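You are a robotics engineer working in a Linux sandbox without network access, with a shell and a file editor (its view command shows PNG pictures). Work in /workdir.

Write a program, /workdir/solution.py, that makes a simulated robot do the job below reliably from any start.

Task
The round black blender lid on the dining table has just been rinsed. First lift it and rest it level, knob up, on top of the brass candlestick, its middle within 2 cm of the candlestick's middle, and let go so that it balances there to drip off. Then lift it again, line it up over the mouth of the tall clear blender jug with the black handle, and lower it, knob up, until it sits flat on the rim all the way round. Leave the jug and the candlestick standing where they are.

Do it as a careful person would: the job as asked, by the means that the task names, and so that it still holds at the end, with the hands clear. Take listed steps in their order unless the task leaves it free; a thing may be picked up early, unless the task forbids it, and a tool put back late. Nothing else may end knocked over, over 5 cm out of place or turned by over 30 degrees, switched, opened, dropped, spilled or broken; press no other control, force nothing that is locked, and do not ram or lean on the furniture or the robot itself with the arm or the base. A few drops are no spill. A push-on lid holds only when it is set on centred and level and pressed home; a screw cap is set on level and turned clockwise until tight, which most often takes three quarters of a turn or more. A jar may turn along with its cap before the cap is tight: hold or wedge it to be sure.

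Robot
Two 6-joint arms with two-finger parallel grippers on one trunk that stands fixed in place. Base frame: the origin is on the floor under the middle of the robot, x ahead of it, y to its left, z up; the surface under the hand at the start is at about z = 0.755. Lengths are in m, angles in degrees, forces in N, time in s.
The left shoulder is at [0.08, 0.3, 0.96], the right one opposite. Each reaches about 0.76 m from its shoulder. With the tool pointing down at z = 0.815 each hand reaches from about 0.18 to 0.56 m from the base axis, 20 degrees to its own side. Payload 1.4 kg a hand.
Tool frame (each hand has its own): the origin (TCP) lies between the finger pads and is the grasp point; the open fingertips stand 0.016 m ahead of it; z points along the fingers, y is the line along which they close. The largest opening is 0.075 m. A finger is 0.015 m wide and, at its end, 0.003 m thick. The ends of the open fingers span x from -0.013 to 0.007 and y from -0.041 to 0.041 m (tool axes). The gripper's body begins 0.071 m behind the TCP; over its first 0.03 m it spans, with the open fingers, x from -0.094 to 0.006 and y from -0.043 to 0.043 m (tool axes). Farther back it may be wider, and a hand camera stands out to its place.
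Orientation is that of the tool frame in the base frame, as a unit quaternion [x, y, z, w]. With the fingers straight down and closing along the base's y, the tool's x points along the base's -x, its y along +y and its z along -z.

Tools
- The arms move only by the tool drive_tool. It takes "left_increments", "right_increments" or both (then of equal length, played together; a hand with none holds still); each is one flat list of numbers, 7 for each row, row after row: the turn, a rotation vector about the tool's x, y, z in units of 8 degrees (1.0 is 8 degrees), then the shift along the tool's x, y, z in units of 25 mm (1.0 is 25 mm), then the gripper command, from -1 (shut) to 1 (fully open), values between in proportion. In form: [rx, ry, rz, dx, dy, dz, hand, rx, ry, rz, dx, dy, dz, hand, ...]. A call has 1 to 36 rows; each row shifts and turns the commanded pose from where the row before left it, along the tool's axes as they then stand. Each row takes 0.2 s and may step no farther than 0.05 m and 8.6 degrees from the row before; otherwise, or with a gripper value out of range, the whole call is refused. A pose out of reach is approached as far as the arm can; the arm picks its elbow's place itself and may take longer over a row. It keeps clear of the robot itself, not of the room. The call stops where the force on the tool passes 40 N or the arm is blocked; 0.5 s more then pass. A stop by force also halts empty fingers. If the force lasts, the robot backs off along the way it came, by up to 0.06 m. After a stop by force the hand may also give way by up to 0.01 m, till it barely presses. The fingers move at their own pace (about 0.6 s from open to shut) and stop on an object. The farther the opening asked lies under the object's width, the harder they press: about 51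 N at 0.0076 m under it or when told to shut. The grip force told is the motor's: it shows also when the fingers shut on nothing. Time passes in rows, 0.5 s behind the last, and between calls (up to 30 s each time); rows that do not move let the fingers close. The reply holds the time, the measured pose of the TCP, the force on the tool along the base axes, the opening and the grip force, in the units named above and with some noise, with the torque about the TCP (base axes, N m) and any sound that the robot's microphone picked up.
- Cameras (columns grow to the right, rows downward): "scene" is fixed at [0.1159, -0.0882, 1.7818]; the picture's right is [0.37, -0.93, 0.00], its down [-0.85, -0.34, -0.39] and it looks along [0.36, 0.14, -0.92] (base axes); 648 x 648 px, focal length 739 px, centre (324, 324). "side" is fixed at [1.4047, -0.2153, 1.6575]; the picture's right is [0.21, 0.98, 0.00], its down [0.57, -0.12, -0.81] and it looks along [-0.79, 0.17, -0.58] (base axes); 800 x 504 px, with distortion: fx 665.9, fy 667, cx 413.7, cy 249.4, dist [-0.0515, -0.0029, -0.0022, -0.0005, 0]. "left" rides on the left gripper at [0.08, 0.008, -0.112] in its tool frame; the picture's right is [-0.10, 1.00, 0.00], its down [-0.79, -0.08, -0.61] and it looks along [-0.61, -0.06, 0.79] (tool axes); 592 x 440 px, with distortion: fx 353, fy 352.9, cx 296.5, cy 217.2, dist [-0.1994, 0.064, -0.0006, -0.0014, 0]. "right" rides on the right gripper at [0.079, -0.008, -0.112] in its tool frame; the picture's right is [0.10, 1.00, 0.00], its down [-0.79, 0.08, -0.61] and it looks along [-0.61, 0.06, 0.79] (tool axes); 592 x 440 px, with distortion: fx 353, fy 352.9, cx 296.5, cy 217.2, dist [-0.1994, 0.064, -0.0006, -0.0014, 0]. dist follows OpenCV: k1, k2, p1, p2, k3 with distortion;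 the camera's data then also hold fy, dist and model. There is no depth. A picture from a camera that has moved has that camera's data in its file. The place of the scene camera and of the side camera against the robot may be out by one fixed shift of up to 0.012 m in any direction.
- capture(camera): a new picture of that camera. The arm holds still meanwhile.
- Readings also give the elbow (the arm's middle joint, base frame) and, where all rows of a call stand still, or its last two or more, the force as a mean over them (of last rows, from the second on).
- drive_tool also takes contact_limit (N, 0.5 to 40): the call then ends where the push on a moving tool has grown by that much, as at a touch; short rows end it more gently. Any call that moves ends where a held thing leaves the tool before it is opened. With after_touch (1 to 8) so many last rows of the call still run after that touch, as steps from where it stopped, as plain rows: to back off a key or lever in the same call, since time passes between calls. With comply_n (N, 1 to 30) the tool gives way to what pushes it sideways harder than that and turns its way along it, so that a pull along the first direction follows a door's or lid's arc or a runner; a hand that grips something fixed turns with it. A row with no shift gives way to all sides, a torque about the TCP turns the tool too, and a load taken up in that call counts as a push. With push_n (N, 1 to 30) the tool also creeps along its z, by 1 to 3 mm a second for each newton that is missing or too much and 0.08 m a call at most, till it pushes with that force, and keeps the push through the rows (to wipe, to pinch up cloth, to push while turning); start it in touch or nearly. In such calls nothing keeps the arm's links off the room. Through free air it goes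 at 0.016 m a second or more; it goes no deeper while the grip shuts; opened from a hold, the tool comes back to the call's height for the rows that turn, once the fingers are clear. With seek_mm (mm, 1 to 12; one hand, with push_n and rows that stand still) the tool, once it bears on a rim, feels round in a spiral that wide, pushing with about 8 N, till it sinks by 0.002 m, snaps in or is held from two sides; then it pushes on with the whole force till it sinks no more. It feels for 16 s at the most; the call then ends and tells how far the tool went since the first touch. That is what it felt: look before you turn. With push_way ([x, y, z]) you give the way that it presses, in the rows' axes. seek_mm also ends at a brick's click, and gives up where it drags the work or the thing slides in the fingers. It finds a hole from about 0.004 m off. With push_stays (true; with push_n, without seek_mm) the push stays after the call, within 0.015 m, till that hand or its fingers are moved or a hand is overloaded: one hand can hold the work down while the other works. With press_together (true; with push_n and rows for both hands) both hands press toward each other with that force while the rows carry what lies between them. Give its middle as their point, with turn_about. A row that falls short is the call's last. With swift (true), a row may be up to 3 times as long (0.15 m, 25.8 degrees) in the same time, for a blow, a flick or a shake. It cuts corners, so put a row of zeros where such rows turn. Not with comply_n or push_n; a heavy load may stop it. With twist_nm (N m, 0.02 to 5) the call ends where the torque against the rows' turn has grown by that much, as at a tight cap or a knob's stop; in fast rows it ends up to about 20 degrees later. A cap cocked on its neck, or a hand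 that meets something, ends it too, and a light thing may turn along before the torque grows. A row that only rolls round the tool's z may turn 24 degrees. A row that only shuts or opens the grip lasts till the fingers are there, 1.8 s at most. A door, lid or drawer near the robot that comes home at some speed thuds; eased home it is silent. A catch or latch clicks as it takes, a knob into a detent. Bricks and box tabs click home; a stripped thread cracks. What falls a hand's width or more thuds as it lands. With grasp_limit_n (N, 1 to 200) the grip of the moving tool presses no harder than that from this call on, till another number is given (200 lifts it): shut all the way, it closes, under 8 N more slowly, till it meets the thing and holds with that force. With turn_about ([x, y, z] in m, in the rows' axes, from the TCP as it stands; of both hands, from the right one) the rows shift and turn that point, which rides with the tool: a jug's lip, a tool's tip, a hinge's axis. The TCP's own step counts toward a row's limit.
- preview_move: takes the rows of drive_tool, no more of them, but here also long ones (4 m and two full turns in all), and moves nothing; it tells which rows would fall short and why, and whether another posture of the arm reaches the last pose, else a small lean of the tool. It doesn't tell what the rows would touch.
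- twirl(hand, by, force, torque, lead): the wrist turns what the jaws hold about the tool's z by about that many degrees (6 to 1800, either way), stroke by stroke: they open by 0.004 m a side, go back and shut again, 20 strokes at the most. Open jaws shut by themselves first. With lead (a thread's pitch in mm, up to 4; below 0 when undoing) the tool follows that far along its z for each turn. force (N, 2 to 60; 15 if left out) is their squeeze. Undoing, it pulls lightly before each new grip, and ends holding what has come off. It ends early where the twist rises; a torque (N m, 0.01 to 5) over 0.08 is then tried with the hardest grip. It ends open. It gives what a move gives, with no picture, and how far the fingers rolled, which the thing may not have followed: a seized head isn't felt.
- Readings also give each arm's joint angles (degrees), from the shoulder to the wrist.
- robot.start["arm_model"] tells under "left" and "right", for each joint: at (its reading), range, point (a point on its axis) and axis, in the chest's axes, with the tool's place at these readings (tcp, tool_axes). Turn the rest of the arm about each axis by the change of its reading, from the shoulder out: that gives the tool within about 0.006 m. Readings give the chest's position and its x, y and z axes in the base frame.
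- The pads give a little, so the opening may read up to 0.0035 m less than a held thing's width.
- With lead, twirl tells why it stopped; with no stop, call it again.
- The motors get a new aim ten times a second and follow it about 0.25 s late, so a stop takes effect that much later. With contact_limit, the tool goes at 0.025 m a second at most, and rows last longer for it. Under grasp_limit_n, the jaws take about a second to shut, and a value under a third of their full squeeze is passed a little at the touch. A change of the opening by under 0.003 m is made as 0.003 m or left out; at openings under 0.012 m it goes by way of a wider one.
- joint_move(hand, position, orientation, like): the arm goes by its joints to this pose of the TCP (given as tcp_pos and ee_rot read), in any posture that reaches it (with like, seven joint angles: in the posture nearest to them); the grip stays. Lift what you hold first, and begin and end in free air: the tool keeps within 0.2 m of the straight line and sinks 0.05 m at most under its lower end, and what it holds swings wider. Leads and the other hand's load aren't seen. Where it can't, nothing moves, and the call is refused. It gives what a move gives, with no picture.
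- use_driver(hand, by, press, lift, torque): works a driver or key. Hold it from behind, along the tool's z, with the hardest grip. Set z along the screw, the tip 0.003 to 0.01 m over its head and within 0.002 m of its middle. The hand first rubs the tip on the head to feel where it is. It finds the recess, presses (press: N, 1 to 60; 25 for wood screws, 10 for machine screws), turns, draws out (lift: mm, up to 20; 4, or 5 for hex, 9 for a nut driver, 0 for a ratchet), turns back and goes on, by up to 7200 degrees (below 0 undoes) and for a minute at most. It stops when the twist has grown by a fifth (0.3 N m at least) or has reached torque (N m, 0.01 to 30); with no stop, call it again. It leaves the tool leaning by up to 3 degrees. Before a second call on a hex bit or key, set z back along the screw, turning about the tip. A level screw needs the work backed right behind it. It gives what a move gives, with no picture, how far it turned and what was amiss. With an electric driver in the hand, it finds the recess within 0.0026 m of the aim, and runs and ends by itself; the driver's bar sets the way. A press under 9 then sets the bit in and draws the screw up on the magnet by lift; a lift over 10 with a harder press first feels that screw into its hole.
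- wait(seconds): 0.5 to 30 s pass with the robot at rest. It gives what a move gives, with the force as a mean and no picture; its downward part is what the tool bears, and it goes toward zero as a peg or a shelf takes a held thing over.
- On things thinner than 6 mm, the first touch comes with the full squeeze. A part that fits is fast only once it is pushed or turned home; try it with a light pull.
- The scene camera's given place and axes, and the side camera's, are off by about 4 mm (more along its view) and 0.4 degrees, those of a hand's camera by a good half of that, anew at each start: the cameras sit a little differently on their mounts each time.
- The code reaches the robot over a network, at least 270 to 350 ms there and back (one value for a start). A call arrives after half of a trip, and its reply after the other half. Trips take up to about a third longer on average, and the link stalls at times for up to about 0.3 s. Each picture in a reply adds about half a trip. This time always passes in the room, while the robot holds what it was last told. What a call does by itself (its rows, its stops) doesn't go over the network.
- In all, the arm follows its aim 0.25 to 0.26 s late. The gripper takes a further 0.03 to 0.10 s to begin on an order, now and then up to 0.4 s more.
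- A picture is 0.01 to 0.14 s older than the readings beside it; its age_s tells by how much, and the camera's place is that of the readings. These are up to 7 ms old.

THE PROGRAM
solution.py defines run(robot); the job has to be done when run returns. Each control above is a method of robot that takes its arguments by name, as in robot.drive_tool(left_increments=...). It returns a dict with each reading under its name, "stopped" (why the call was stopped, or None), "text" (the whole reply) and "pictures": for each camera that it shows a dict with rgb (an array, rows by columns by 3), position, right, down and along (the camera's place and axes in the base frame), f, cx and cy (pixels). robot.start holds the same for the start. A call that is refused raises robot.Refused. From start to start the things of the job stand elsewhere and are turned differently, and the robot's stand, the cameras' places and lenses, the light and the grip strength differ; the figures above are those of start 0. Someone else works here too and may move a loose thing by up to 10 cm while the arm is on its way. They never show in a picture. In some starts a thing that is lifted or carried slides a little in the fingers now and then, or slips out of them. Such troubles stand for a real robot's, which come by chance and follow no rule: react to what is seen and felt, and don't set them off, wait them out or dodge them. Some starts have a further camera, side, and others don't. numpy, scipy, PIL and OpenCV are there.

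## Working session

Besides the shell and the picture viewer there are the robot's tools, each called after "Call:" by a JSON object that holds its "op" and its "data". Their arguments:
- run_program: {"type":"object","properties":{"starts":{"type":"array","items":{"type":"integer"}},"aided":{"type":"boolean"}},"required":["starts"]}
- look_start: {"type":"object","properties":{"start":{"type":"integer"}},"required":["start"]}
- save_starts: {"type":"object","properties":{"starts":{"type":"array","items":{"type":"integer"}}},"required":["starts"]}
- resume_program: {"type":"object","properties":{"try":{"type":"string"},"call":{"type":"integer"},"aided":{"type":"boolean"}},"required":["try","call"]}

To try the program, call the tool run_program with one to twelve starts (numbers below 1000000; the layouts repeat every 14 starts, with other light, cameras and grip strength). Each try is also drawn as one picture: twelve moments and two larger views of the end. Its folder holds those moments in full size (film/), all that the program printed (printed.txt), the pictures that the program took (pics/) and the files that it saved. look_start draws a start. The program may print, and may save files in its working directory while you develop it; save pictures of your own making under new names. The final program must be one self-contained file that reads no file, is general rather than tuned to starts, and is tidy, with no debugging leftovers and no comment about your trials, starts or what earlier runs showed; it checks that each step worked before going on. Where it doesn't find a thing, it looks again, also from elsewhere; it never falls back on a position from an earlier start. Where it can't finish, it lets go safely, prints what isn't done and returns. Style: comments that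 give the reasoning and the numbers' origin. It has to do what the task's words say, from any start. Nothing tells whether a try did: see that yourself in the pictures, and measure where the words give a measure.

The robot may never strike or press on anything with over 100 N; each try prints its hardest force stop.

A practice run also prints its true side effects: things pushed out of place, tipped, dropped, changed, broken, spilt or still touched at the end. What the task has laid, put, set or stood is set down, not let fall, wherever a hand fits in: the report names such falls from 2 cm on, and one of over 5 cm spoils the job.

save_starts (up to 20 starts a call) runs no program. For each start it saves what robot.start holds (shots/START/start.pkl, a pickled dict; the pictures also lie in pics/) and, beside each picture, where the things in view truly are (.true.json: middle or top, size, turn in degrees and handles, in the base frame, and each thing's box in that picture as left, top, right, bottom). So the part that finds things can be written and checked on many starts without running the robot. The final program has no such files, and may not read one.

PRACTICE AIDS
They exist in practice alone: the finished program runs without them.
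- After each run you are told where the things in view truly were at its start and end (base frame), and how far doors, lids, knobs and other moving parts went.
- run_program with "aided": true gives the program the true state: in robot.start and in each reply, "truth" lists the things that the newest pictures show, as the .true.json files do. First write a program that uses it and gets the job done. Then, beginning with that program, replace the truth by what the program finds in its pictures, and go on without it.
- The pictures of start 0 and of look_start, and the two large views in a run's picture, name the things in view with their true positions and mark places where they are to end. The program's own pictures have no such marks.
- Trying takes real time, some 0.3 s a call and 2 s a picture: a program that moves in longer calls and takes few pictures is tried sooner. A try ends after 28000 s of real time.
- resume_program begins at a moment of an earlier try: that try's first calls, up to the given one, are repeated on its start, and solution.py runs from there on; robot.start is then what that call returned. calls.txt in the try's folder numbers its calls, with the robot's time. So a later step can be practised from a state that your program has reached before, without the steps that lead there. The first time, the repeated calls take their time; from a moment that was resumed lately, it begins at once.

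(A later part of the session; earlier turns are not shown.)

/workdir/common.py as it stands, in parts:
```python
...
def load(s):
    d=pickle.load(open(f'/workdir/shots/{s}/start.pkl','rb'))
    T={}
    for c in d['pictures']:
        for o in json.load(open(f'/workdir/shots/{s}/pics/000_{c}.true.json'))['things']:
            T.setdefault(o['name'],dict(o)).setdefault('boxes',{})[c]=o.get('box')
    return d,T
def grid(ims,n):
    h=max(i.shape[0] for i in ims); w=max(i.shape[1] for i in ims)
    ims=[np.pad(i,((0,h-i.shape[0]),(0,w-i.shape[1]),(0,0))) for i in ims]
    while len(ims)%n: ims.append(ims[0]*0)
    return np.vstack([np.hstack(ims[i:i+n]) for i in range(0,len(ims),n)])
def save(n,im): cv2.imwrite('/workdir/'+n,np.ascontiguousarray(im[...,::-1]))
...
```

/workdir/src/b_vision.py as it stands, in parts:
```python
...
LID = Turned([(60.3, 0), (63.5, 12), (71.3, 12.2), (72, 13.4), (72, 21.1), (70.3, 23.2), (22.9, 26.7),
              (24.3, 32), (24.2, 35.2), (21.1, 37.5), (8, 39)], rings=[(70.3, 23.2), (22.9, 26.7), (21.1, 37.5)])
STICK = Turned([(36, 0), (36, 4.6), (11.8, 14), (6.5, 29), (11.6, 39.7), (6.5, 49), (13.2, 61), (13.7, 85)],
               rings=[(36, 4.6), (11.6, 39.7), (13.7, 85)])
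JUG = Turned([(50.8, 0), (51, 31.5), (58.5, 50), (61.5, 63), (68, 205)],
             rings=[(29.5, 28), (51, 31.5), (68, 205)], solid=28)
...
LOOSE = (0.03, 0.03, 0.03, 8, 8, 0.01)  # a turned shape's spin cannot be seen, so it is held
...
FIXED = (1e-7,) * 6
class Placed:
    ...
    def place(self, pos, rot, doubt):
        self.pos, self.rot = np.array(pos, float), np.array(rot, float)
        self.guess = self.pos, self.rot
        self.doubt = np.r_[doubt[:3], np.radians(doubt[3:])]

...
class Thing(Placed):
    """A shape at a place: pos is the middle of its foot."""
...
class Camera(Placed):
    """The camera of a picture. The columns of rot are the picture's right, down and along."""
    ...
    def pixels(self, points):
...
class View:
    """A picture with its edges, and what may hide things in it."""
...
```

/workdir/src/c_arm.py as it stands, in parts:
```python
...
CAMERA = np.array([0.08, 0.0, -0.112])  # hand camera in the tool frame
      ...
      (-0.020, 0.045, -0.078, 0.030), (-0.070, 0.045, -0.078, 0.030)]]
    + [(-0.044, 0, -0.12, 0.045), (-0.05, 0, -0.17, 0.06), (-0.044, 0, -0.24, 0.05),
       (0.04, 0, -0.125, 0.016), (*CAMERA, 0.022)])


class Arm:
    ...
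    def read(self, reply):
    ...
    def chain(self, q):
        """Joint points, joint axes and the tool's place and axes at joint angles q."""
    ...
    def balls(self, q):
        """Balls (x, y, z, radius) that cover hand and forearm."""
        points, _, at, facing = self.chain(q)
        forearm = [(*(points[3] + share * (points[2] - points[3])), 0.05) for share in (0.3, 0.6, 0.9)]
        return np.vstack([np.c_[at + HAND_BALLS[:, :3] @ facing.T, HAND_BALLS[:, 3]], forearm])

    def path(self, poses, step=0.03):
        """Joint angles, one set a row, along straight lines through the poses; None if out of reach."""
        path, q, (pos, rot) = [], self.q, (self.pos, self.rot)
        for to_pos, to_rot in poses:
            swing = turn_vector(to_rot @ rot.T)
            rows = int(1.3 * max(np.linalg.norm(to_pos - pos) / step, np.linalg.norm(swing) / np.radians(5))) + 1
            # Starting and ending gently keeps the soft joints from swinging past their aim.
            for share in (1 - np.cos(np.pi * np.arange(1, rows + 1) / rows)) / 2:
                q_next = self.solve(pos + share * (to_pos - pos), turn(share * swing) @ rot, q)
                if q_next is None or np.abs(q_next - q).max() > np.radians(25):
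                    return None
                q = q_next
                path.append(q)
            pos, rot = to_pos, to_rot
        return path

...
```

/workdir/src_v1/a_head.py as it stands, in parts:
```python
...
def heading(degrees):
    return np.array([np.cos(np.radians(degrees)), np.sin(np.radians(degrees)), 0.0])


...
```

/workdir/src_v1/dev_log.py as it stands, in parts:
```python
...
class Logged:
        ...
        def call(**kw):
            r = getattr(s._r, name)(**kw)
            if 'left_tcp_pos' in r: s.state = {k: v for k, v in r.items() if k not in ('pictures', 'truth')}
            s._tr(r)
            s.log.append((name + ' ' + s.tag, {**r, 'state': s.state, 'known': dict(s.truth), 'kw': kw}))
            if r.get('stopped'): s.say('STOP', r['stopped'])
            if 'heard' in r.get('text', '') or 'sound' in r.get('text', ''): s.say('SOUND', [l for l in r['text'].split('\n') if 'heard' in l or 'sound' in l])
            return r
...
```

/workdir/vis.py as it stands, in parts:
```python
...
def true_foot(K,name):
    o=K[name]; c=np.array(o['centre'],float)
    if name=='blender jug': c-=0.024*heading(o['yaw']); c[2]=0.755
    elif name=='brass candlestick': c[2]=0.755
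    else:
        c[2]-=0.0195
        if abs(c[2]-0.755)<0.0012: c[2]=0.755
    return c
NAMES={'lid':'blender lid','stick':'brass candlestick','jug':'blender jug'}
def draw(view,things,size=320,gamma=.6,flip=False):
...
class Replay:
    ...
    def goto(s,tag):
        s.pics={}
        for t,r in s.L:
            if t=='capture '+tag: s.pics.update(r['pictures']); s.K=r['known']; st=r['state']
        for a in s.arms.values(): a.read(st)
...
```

Call:
{"op": "run_program", "data": {"starts": [1,2,3], "aided": true}}

```text
start 1: the program ran to its end; ended at 169 s after 88 calls; force stops 0; side effects: none; picture: runs/008_start1/film.png
truly, at the start (base frame, m): blender lid middle [0.459, -0.171, 0.774], turned 3.0 degrees; brass candlestick middle [0.379, 0.234, 0.797], turned -87.0 degrees; blender jug middle [0.514, 0.156, 0.858], turned 86.0 degrees; juice jug middle [0.797, 0.16, 0.82], turned 30.0 degrees
truly, at the end (base frame, m): blender lid middle [0.513, 0.133, 0.967], turned 28.0 degrees; brass candlestick middle [0.379, 0.234, 0.797], turned -87.0 degrees; blender jug middle [0.514, 0.156, 0.858], turned 86.0 degrees
setback 8 19s the lid is not where it was seen
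on candlestick [7.0, 1.0, 84.5] 0
on jug [0.7, 0.9, 192.5] 0

start 2: the program ran to its end; ended at 1084 s after 621 calls; force stops 0; side effects: blender lid is still touched; picture: runs/008_start2/film.png
truly, at the start (base frame, m): blender lid middle [0.592, -0.093, 0.774], turned 82.0 degrees; brass candlestick middle [0.419, 0.141, 0.797], turned 63.0 degrees; blender jug middle [0.608, 0.132, 0.858], turned 132.0 degrees
truly, at the end (base frame, m): blender lid middle [0.419, 0.141, 0.895], turned 113.0 degrees; brass candlestick middle [0.419, 0.141, 0.797], turned 63.0 degrees; blender jug middle [0.608, 0.132, 0.858], turned 132.0 degrees; juice jug middle [0.847, 0.11, 0.82], turned 30.0 degrees
setback 39 67s the lid does not go home on the candlestick
setback 84 151s the lid does not go home on the candlestick
setback 129 234s the lid does not go home on the candlestick
setback 187 330s the lid does not go home on the candlestick
setback 232 414s the lid does not go home on the candlestick
setback 289 509s the lid does not go home on the candlestick
setback 345 605s the lid does not go home on the candlestick
setback 417 719s the lid does not go home on the candlestick
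setback 462 803s the lid does not go home on the candlestick
setback 507 887s the lid does not go home on the candlestick
setback 561 982s the lid does not go home on the candlestick
setback 621 1084s the lid does not go home on the candlestick
Not done: the lid does not go home on the candlestick

start 3: the program ran to its end; ended at 151 s after 86 calls; force stops 0; side effects: none; picture: runs/008_start3/film.png
truly, at the start (base frame, m): blender lid middle [0.467, -0.222, 0.774], turned -90.0 degrees; brass candlestick middle [0.433, 0.054, 0.797], turned 163.0 degrees; blender jug middle [0.685, 0.022, 0.858], turned 93.0 degrees
truly, at the end (base frame, m): blender lid middle [0.689, -0.002, 0.967], turned -34.0 degrees; brass candlestick middle [0.433, 0.054, 0.797], turned 163.0 degrees; blender jug middle [0.685, 0.022, 0.858], turned 93.0 degrees
on candlestick [6.0, -1.0, 84.5] 0
on jug [2.7, -0.0, 192.5] 0
```

```bash
cd /workdir && cat runs/008_start1/lines.txt | cut -c1-170; echo; head -42 runs/008_start2/lines.txt | cut -c1-170
```

```text
1 3s   travel right err [-1.6, -0.6, -0.4] [-0.0, 0.2, -0.1] F [2.0, 0.3, 1.1]
2 7s   travel left err [-0.3, -0.6, -0.9] [0.1, 0.1, -0.1] F [3.2, 0.3, 2.1]
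3 7s note lid 0.53 [0.466, -0.174, 0.755] err [7.0, -3.2, 0.5] 
3 7s note candlestick 0.68 [0.386, 0.238, 0.755] err [7.0, 4.5, 0.0] 
3 7s note jug 0.52 [0.52, 0.134, 0.755] err [7.5, 2.3, 0.0] [84]
3 7s SURVEY under None
3 7s PLAN candlestick ('left', 41, -49, -41, 0, -30)
4 14s   travel left err [0.2, 0.3, 0.3] [-0.1, -0.1, 0.2] F [-6.1, 7.3, 0.0]
6 14s own left 0.55 tcp [-83.4, 0.5, 102.0] th 44.1 roll 1.8 dev [-14.1, 11.7, -9.2] w 0.075 true [0.459, -0.171, 0.755] 0
7 19s   step left err [0.3, -0.2, 2.7] [-0.1, -0.3, 0.1] F [-8.6, 9.8, 0.5]
8 19s own left 0.14 tcp [-20.9, -20.1, 86.5] th 60.2 roll 10.2 dev [-3.3, 10.2, -14.2] w 0.075 true [0.474, -0.115, 0.755] 0
8 19s SETBACK the lid is not where it was seen
9 22s   step left err [-0.1, 0.6, -8.0] [0.3, 0.9, -0.2] F [-0.2, -0.7, -2.0]
10 23s LET GO
11 29s   travel left err [-1.1, 1.5, -0.5] [0.2, -0.1, -0.1] F [-1.6, -2.5, -2.5]
12 29s note lid 0.48 [0.479, -0.117, 0.755] err [4.9, -2.0, 0.5] 
12 29s note candlestick 0.68 [0.386, 0.238, 0.755] err [7.0, 4.5, 0.0] 
12 29s note jug 0.52 [0.519, 0.134, 0.755] err [7.1, 1.7, 0.0] [84]
12 29s SURVEY under None
12 29s PLAN candlestick ('left', 38, -45, -26, 0, -15)
13 37s   travel left err [-0.5, -0.4, 3.6] [-0.3, -0.1, 0.4] F [-2.7, 4.5, 0.1]
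15 37s own left 0.51 tcp [-86.0, 0.2, 109.6] th 41.2 roll 1.4 dev [-13.3, 8.9, -8.2] w 0.075 true [0.474, -0.115, 0.755] 0
16 42s   step left err [-1.0, -2.5, 0.8] [-0.2, -0.5, -0.1] F [-1.0, 0.5, -0.2]
17 42s own left 0.57 tcp [-7.5, -8.5, 74.6] th 41.8 roll 0.5 dev [5.6, 2.3, 0.1] w 0.075 true [0.474, -0.115, 0.755] 0
18 44s   step left err [0.6, 0.2, -0.5] [0.2, -0.1, -0.2] F [-8.3, 7.0, 1.2]
19 44s own left 0.57 tcp [-5.5, -0.1, 74.0] th 41.7 roll 0.1 dev [0.4, 0.9, -0.4] w 0.075 true [0.474, -0.115, 0.755] 0
20 46s   step left err [0.2, 0.6, 1.0] [0.3, 0.3, 0.0] F [0.0, -2.1, 0.9]
21 46s own left 0.57 tcp [-5.8, 1.0, 55.3] th 41.2 roll 0.1 dev [-0.7, -0.1, -0.1] w 0.075 true [0.474, -0.115, 0.755] 0
22 48s   step left err [-0.6, -2.0, 0.5] [-0.2, 0.2, -0.1] F [0.3, 0.0, 3.0]
23 48s own left 0.52 tcp [-5.0, 0.1, 44.3] th 41.3 roll -0.1 dev [-1.2, -1.6, 0.4] w 0.075 true [0.474, -0.115, 0.755] 0
25 54s   step left err [-4.7, 4.1, -15.3] [1.1, 1.3, -0.1] F [0.7, 1.3, -1.9]
26 54s own left 0.56 tcp [-6.5, -0.2, 41.6] th 41.1 roll -0.2 dev [0.6, 0.0, -0.7] w 0.0493 true [0.469, -0.111, 0.779] 2
26 54s PICKED shift [-3.0, 8.8, -3.8]
27 60s   travel left err [0.7, 0.8, 4.3] [-0.1, -0.4, 0.3] F [-3.0, -1.6, -1.1]
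28 60s own left 0.52 tcp [-6.6, -0.2, 41.5] th 41.3 roll -0.2 dev [-0.0, 0.1, 0.2] w 0.0493 true [0.383, 0.248, 0.889] 1
29 67s WATCH right [0.303, 0.114, 0.941] [59.0]
31 67s gauge 0.53 0.48 [0.97] new 0.59 est [3.7, 12.0, 51.4] t0.6 [-0.3, -0.6] dev [3.7, 12.0, 6.4] | err [-1.3, -2.0, 1.9] t 1
32 72s   step left err [0.4, 0.1, 0.5] [-0.3, 0.1, -0.2] F [0.9, 1.2, 1.3]
34 72s gauge 0.55 0.51 [0.93]  est [0.3, 0.1, 32.6] t0.1 [-0.1, -0.1] dev [-0.1, -0.0, 0.7] | err [-1.7, -2.9, 2.1] t 0
35 76s   step left err [0.1, -0.6, 0.2] [0.0, 0.0, 0.0] F [0.2, 1.1, 0.9]
37 76s gauge 0.58 0.49 []  est [-0.4, -1.0, 13.2] t0.0 [-0.0, -0.0] dev [-0.5, -0.4, 0.5] | err [-1.4, -3.0, 2.7] t 0
38 79s   step left err [-0.6, -0.1, -0.1] [0.1, 0.1, 0.2] F [1.2, -0.3, 1.1]
40 79s gauge 0.59 0.50 []  est [-0.7, -1.0, 8.2] t0.1 [-0.0, -0.0] dev [-0.1, -0.9, 0.2] | err [-1.7, -3.0, 3.7] t 0
41 82s   step left err [4.9, -1.0, 4.7] [-0.3, -1.3, 0.0] F [-0.7, -0.5, 3.7]
43 82s gauge 0.55 0.49 []  est [6.1, -1.8, 3.3] t1.3 [-1.3, 0.1] dev [1.2, -0.8, 0.6] | err [-0.9, -2.8, 2.8] t 1
45 88s   step left err [3.9, -0.8, 2.4] [0.0, -1.4, 0.1] F [0.2, -0.7, -2.7]
46 90s LET GO
48 90s gauge 0.65 0.52 [0.96]  est [5.6, -0.0, 3.5] t0.1 [0.0, -0.0] dev [5.6, -0.0, 3.5] | err [-1.4, -1.0, 4.0] t 0
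49 98s   travel right err [-1.1, 0.7, -1.9] [0.1, 0.4, -0.0] F [-0.2, 2.2, 0.2]
50 102s   travel left err [-0.8, -1.7, 0.1] [-0.7, 0.4, -0.3] F [-2.3, -2.0, -3.2]
51 102s note lid 0.50 [0.394, 0.242, 0.84] err [7.6, 7.3, 0.5] 
51 102s note jug 0.52 [0.52, 0.134, 0.755] err [7.5, 2.3, 0.0] [84]
51 102s SURVEY under candlestick
51 102s PLAN jug ('left', 38, -23, -19, -14, 1)
52 107s   travel left err [-0.6, 1.4, -0.4] [0.1, -0.3, 0.2] F [0.9, 2.3, 3.4]
54 107s own left 0.53 tcp [-98.3, 22.5, 100.8] th 40.0 roll 2.7 dev [-11.6, -22.6, -1.1] w 0.075 true [0.386, 0.235, 0.84] 0
55 112s   step left err [-0.3, 0.1, -1.1] [0.2, 0.2, -0.3] F [-4.4, 1.5, -1.0]
56 112s own left 0.51 tcp [-7.7, -4.6, 73.9] th 40.5 roll -0.2 dev [2.2, 4.4, -1.1] w 0.075 true [0.386, 0.235, 0.84] 0
57 115s   step left err [-0.5, -0.9, 0.8] [-0.2, -0.1, 0.2] F [-0.2, -0.1, 2.7]
58 115s own left 0.45 tcp [-5.8, -2.5, 55.4] th 40.8 roll -0.0 dev [0.1, 1.5, -0.5] w 0.075 true [0.386, 0.235, 0.84] 0
59 117s   step left err [0.2, 0.1, -0.8] [-0.2, -0.1, 0.2] F [0.1, -1.6, 1.9]
60 117s own left 0.50 tcp [-5.9, -0.0, 43.9] th 40.6 roll -0.1 dev [0.2, 0.1, -0.5] w 0.075 true [0.386, 0.235, 0.84] 0
62 122s   step left err [-2.8, 0.5, -4.1] [0.1, 0.7, -0.0] F [1.5, -0.1, -3.4]
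63 122s own left 0.50 tcp [-6.6, -0.2, 41.6] th 40.3 roll -0.0 dev [0.1, -0.1, 0.0] w 0.0491 true [0.383, 0.236, 0.876] 1
63 122s PICKED shift [-6.7, -5.7, -4.8]
64 127s   travel left err [-1.2, -0.3, -0.4] [-0.1, 0.3, 0.3] F [0.8, 1.3, 0.1]
65 127s own left 0.56 tcp [-6.5, -0.1, 41.5] th 39.9 roll -0.0 dev [0.2, -0.2, 0.2] w 0.0491 true [0.511, 0.124, 1.005] 1
66 134s WATCH right [0.422, -0.056, 1.015] [63.0]
68 134s gauge 0.48 0.47 [0.84] new 0.54 est [-0.2, -9.1, 43.9] t2.0 [1.2, 1.6] dev [-0.2, -9.1, -1.1] | err [0.1, -1.0, -1.6] t 1
69 139s   step left err [0.2, -0.9, -3.6] [-0.3, 0.5, -0.1] F [5.3, -3.3, 1.6]
71 139s gauge 0.51 0.52 [0.72]  est [-2.6, -4.0, 22.1] t1.0 [-0.0, -1.0] dev [-2.8, -3.1, 1.7] | err [-0.3, -0.9, 0.6] t 1
72 142s   step left err [-0.2, -0.7, -0.3] [0.4, -0.1, 0.0] F [6.7, -3.4, 1.1]
74 142s gauge 0.54 0.48 [0.98]  est [0.6, 0.4, 7.7] t1.2 [-0.2, -1.1] dev [0.8, 1.0, -0.0] | err [-0.1, -0.6, 0.2] t 1
75 146s   step left err [0.2, 0.8, 1.4] [0.0, 0.1, -0.0] F [3.6, -1.7, 0.7]
77 146s gauge 0.44 0.46 []  est [0.8, 1.9, -6.2] t2.3 [-0.8, -2.2] dev [0.6, 1.2, -0.3] | err [1.1, -0.0, 0.3] t 1
78 148s   step left err [1.1, 0.6, 2.7] [-0.0, -0.3, -0.0] F [5.3, -2.0, 1.4]
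80 148s gauge 0.56 0.48 []  est [0.6, -0.0, -10.2] t1.2 [-0.4, -1.1] dev [-0.5, -0.6, 1.1] | err [-0.1, -1.0, 1.3] t 1
82 155s   step left err [2.8, -1.8, 6.3] [-0.4, -1.2, -0.1] F [-3.9, 2.2, -4.3]
83 157s LET GO
85 157s gauge 0.62 0.49 [0.82]  est [1.9, 2.4, -11.4] t0.9 [0.4, -0.8] dev [1.9, 2.4, 0.6] | err [1.2, 1.5, 1.1] t 0
86 165s   travel right err [-0.3, 0.7, -1.0] [0.2, 0.5, -0.0] F [-2.8, 2.9, -3.3]
87 169s   travel left err [-2.0, -0.4, -1.4] [-0.1, 0.3, -0.1] F [-0.7, -0.3, 0.9]
88 169s note lid 0.49 [0.52, 0.136, 0.948] err [6.8, 3.2, 0.5] 
88 169s note candlestick 0.69 [0.386, 0.238, 0.755] err [7.0, 4.5, 0.0] 
88 169s SURVEY under jug

1 3s   travel right err [-0.8, 0.5, -0.1] [0.0, 0.0, -0.2] F [2.4, -1.2, 2.3]
2 7s   travel left err [-0.2, -0.9, 0.3] [-0.1, 0.2, 0.0] F [4.1, 1.4, 3.1]
3 7s note lid 0.53 [0.583, -0.092, 0.755] err [-8.9, 1.4, 0.5] 
3 7s note candlestick 0.65 [0.408, 0.143, 0.755] err [-10.9, 1.7, -0.0] 
3 7s note jug 0.53 [0.613, 0.116, 0.755] err [-10.7, 1.8, 0.0] [132]
3 7s SURVEY under None
3 7s PLAN candlestick ('right', 38, 22, 52, 0, 0)
4 13s   travel right err [2.5, 0.3, 1.8] [0.1, -0.4, 0.1] F [2.0, 1.0, 0.0]
6 13s own right 0.44 tcp [-97.8, 3.6, 101.3] th 38.0 roll -2.2 dev [4.8, 1.6, 3.1] w 0.075 true [0.592, -0.093, 0.755] 0
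7 18s   step right err [-1.1, -0.2, 0.2] [-0.2, -0.1, -0.2] F [-5.7, -1.4, -0.5]
8 18s own right 0.50 tcp [-8.6, 2.4, 74.9] th 38.1 roll -1.1 dev [1.7, -0.4, -0.4] w 0.075 true [0.592, -0.093, 0.755] 0
9 20s   step right err [-0.1, -0.3, 1.1] [-0.0, 0.1, 0.1] F [0.3, -0.4, 2.1]
10 20s own right 0.48 tcp [-6.2, -1.0, 55.1] th 37.9 roll 0.6 dev [-0.1, 0.3, 0.4] w 0.075 true [0.592, -0.093, 0.755] 0
11 22s   step right err [-0.9, 0.2, -0.5] [-0.1, 0.2, 0.3] F [0.2, -0.3, 2.0]
12 22s own right 0.48 tcp [-6.7, -0.7, 44.3] th 37.6 roll 0.4 dev [-0.3, 1.4, -0.3] w 0.075 true [0.592, -0.093, 0.755] 0
14 27s   step right err [-5.2, -1.5, -16.5] [-0.7, 1.7, -0.1] F [1.3, 0.2, -4.5]
15 27s own right 0.48 tcp [-8.4, 0.0, 43.1] th 37.6 roll 0.1 dev [0.2, 0.2, -1.0] w 0.051 true [0.586, -0.096, 0.777] 2
15 27s PICKED shift [7.0, -1.8, 2.1]
16 32s   travel right err [-1.3, -0.3, 10.1] [0.6, -0.1, 0.1] F [-6.3, -8.2, -2.5]
17 32s own right 0.55 tcp [-8.8, 0.1, 43.4] th 37.4 roll -0.0 dev [0.3, 0.4, -0.2] w 0.051 true [0.417, 0.141, 0.892] 0
18 38s WATCH left [0.293, 0.224, 0.963] [-34.0]
20 38s gauge 0.47 0.21 [0.66] new 0.63 est [-2.3, 0.5, 52.5] t0.1 [0.0, 0.1] dev [-2.3, 0.5, 7.5] | err [-0.3, -0.5, 1.0] t 0
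21 42s   step right err [-0.2, 0.5, -2.2] [0.1, -0.1, 0.0] F [2.2, 1.9, 1.0]
22 42s own right 0.55 tcp [-8.7, 0.1, 43.3] th 37.4 roll 0.0 dev [0.0, -0.0, 0.0] w 0.051 true [0.417, 0.141, 0.879] 0
23 45s WATCH left [0.324, 0.267, 0.942] [-34.0, -54.0]
25 45s gauge 0.47 0.22 [0.68] new 0.63 est [-2.6, -0.3, 38.5] t0.4 [-0.2, 0.3] dev [-2.6, -0.3, -6.5] | err [-0.6, -0.3, -0.0] t 0
26 49s   step right err [-0.8, -0.5, -0.5] [-0.4, 0.1, 0.3] F [-2.0, -3.8, -2.0]
27 49s own right 0.54 tcp [-8.7, 0.1, 43.3] th 37.4 roll 0.0 dev [0.0, -0.1, -0.0] w 0.051 true [0.416, 0.141, 0.881] 0
28 52s WATCH left [0.374, 0.293, 0.94] [-34.0, -54.0, -74.0]
30 52s gauge 0.52 0.33 [0.76] new 0.63 est [-8.9, -2.0, 40.4] t1.1 [-0.2, 1.1] dev [-8.9, -2.0, -4.6] | err [-5.9, -2.0, -0.1] t 0
31 56s   step right err [0.9, -0.4, 1.3] [0.1, -0.4, -0.5] F [0.4, 0.4, 1.3]
33 56s gauge 0.51 0.26 [0.69]  est [1.9, 0.9, 21.6] t0.3 [-0.2, -0.2] dev [1.0, 1.3, -0.1] | err [-4.1, -1.1, 0.1] t 1
34 60s   step right err [0.7, -1.2, -3.3] [-0.3, 0.5, 0.2] F [-4.5, -4.1, -3.5]
35 60s own right 0.55 tcp [-8.9, 0.0, 43.4] th 37.3 roll -0.0 dev [0.0, 0.2, -0.1] w 0.051 true [0.425, 0.143, 0.878] 1
36 63s WATCH left [0.425, 0.286, 0.967] [-34.0, -54.0, -74.0, -94.0]
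38 63s gauge 0.51 0.25 [0.74] new 0.53 est [2.7, 1.1, 37.2] t0.6 [0.6, 0.1] dev [2.7, 1.1, -7.8] | err [-3.3, -0.9, -0.3] t 1
39 67s   step right err [0.2, 1.3, 1.8] [0.2, -0.2, 0.1] F [2.7, 2.9, -1.6]
39 67s SETBACK the lid does not go home on the candlestick
40 74s   travel left err [-0.9, -0.1, 0.3] [0.4, 0.4, -0.1] F [2.0, 1.7, 0.5]
41 74s own right 0.54 tcp [-8.8, 0.0, 43.4] th 37.4 roll 0.0 dev [-0.0, -0.1, 0.0] w 0.051 true [0.426, 0.144, 0.883] 1
43 80s   travel right err [0.8, 1.1, 2.7] [0.1, -0.5, 0.1] F [-2.2, 0.1, -0.3]
44 81s   step right err [-1.7, -1.0, 0.0] [-0.1, 0.1, -0.1] F [-0.5, -0.8, 1.1]
```

```bash
cd /workdir && cat > show.py <<'E'
# show.py run call [call...] : overlays of the fits logged at these calls
from vis import *
import sys
SH={'lid':LID,'candlestick':STICK,'jug':JUG}
L=pickle.load(open(f'/workdir/runs/{sys.argv[1]}/log.pkl','rb')); ims=[]
size=480 if len(sys.argv)<11 else 320
for k in sys.argv[2:]:
    full=k.endswith('f'); k=int(k.rstrip('f')); t,r=L[k]
    for c,p in r['pictures'].items():
        if full or 'fit' not in r:
            im=p['rgb'] if c in('scene','side') else p['rgb'][::-1,::-1]; s=size/max(im.shape[:2]); im=cv2.resize(im,None,fx=s,fy=s,interpolation=cv2.INTER_AREA)
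        else:
            cam=Camera(p,FIXED); cm,T=r['fit'][0]; cam.place(cm['pos'],cm['rot'],FIXED)
            im=draw(View(p['rgb'],cam),[Thing(SH[n],a,LOOSE,b) for n,a,b in T],size,flip=c!='scene')
        im=im.copy(); cv2.putText(im,'%d %s'%(k,c),(3,14),0,.5,(255,255,0),1); ims.append(im)
save('m0.png',grid(ims,min(len(ims),4 if size==480 else 6)))
E
python show.py 008_start2 19 20 20f 38
```

```text
(no output)
```

View /workdir/m0.png

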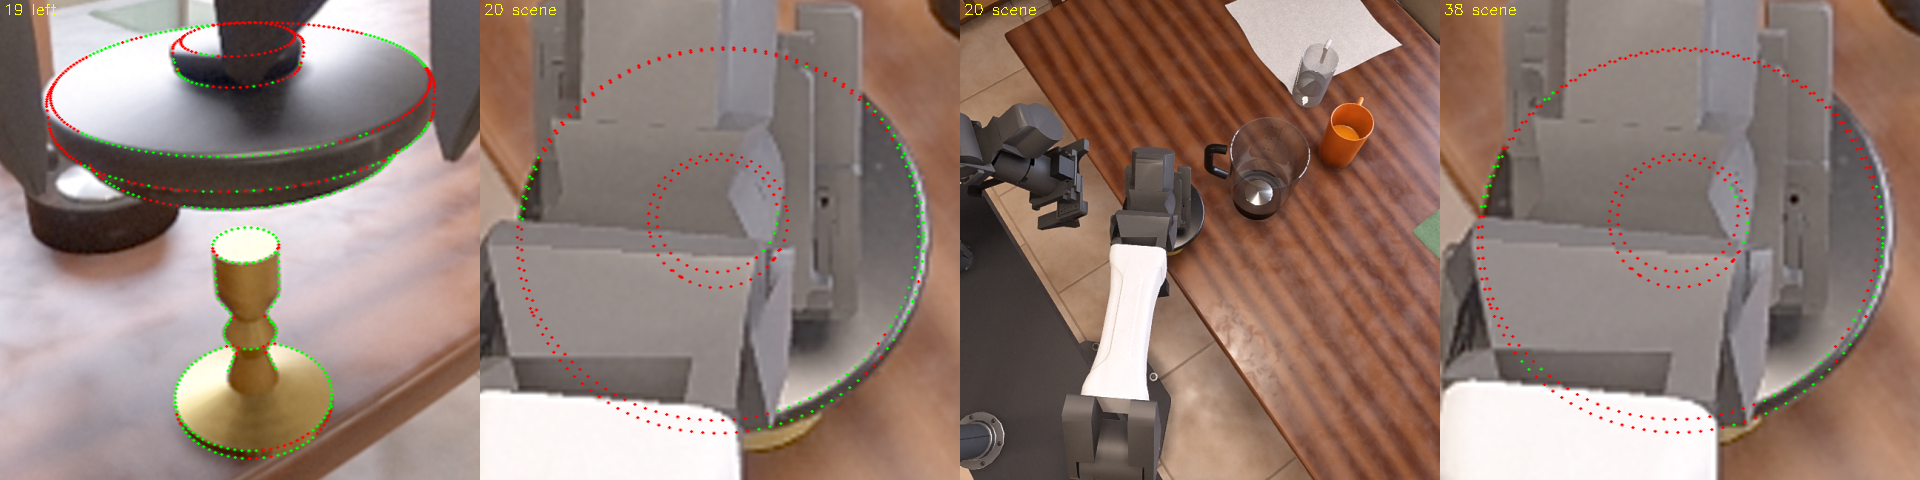

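```bash
cd /workdir && cat > t21.py <<'E'
from vis import *
ims=[]
for run,k in (('008_start2',20),('008_start1',31),('008_start1',68),('008_start3',None),('008_start3',-1),('007_start13',None),('006_start0',None),('007_start8',-1)):
    R=Replay(run); ks=[i for i,(t,r) in enumerate(R.L) if 'scene' in r['pictures'] and ('fit' in r or 'hover' in t)]
    k=ks[0] if k is None else ks[-2 if len(ks)>2 else -1] if k==-1 else k
    r=R.L[k][1]; p=r['pictures']['scene']; cam=Camera(p,FIXED)
    for a in R.arms.values(): a.read(r['state'])
    lid=true_foot(r['known'],NAMES['lid']); a=min(R.arms.values(),key=lambda a:np.linalg.norm(a.pos-lid))
    sh=r['fit'][0][1][0][1]-lid if 'fit' in r else np.zeros(3)
    u=cam.pixels(lid); s=2; M=np.array([[s,0,240-s*u[0]],[0,s,240-s*u[1]]]); im=cv2.warpAffine(p['rgb'],M,(480,480),flags=cv2.INTER_CUBIC)
    for b in a.balls(a.q):
        c=M[:,:2]@cam.pixels(b[:3]+sh)+M[:,2]; cv2.circle(im,tuple(c.astype(int)),int(s*b[3]*cam.focal[0]/((b[:3]-cam.pos)@cam.rot[:,2])),(0,255,255),1)
    ims.append(im)
save('m0.png',grid(ims,4))
E
python t21.py
```

```text
(no output)
```

View /workdir/m0.png

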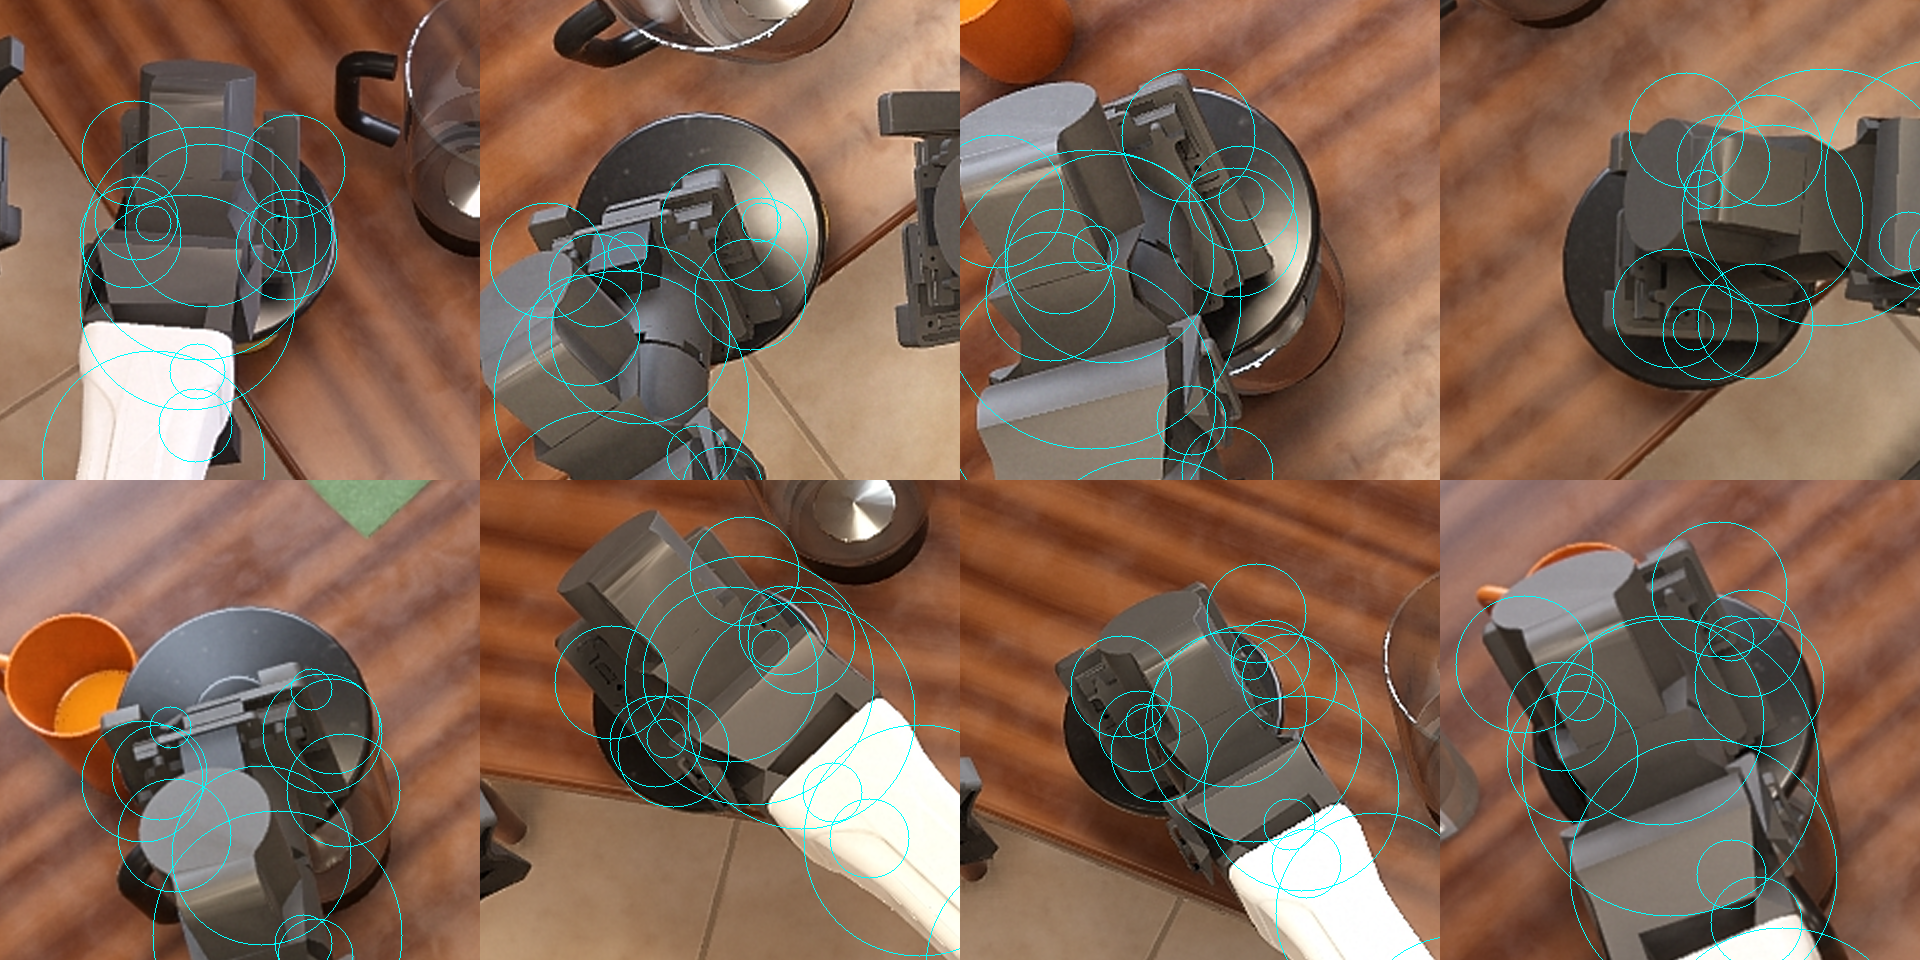

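```bash
cd /workdir && python - <<'E'
p='src/c_arm.py'; s=open(p).read()
s=s.replace('''    + [(-0.044, 0, -0.12, 0.045), (-0.05, 0, -0.17, 0.06), (-0.044, 0, -0.24, 0.05),
       (0.04, 0, -0.125, 0.016), (*CAMERA, 0.022)])
''','''    + [(-0.044, 0, -0.12, 0.045), (-0.10, 0, -0.125, 0.035), (-0.05, 0, -0.17, 0.06), (-0.044, 0, -0.24, 0.05),
       (0.04, 0, -0.125, 0.016), (*CAMERA, 0.022)])
# Corners of one open finger (tool frame), from its outline in the hand's camera.
FINGER = np.array([(-5, 37.5, 15.5), (6, 37.5, 15.5), (6, 40, 15.5), (11, 68, -52), (11, 37.5, -52),
                   (-20, 37.5, 1), (-60, 37.5, -62), (-20, 66, -45)]) / 1000
''')
s=s.replace('''    def path(self, poses''','''    def hulls(self, q, width):
        """Clouds of points round the parts that hide things: two fingers, rails, motor, camera and links."""
        points, _, at, facing = self.chain(q)
        finger, rails = FINGER + [0, (width - 0.075) / 2, 0], width / 2 + 0.023
        boxes = [((-0.094, 0.006), (-rails, rails), (-0.10, -0.065)), ((-0.125, -0.01), (-0.03, 0.03), (-0.155, -0.10)),
                 ((0, 0.095), (-0.02, 0.02), (-0.135, -0.105))]
        hand = [finger, finger * [1, -1, 1], *(np.array(list(itertools.product(*box))) for box in boxes)]
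        ring = 0.038 * np.array([heading(angle) for angle in range(0, 360, 45)])
        links = [np.vstack([points[i] + ring, points[i + 1] + ring]) for i in (2, 3, 4)]
        return [at + corners @ facing.T for corners in hand] + links

    def path(self, poses''')
open(p,'w').write(s)
s=open('t21.py').read()
old=s[s.index('    for b in a.balls'):s.index('    ims.append')]
s=s.replace(old,'''    for h in a.hulls(a.q,a.width):
        c=cam.pixels(h+sh)@M[:,:2].T+M[:,2]; cv2.polylines(im,[cv2.convexHull(c.astype(np.int32))],True,(0,255,255),1)
''').replace("save('m0","print((a.chain(a.q)[0]-a.pos)@a.rot*1000)\nsave('m0")
open('t21.py','w').write(s)
E
python t21.py
```

```text
[[ 461.25    0.21 -418.44]
 [ 416.42    0.17 -426.35]
 [ 154.06   -0.03 -396.62]
 [ -43.99   -0.13 -240.32]
 [ -83.4    -0.02 -166.35]
 [ -43.96   -0.02 -131.01]]
```

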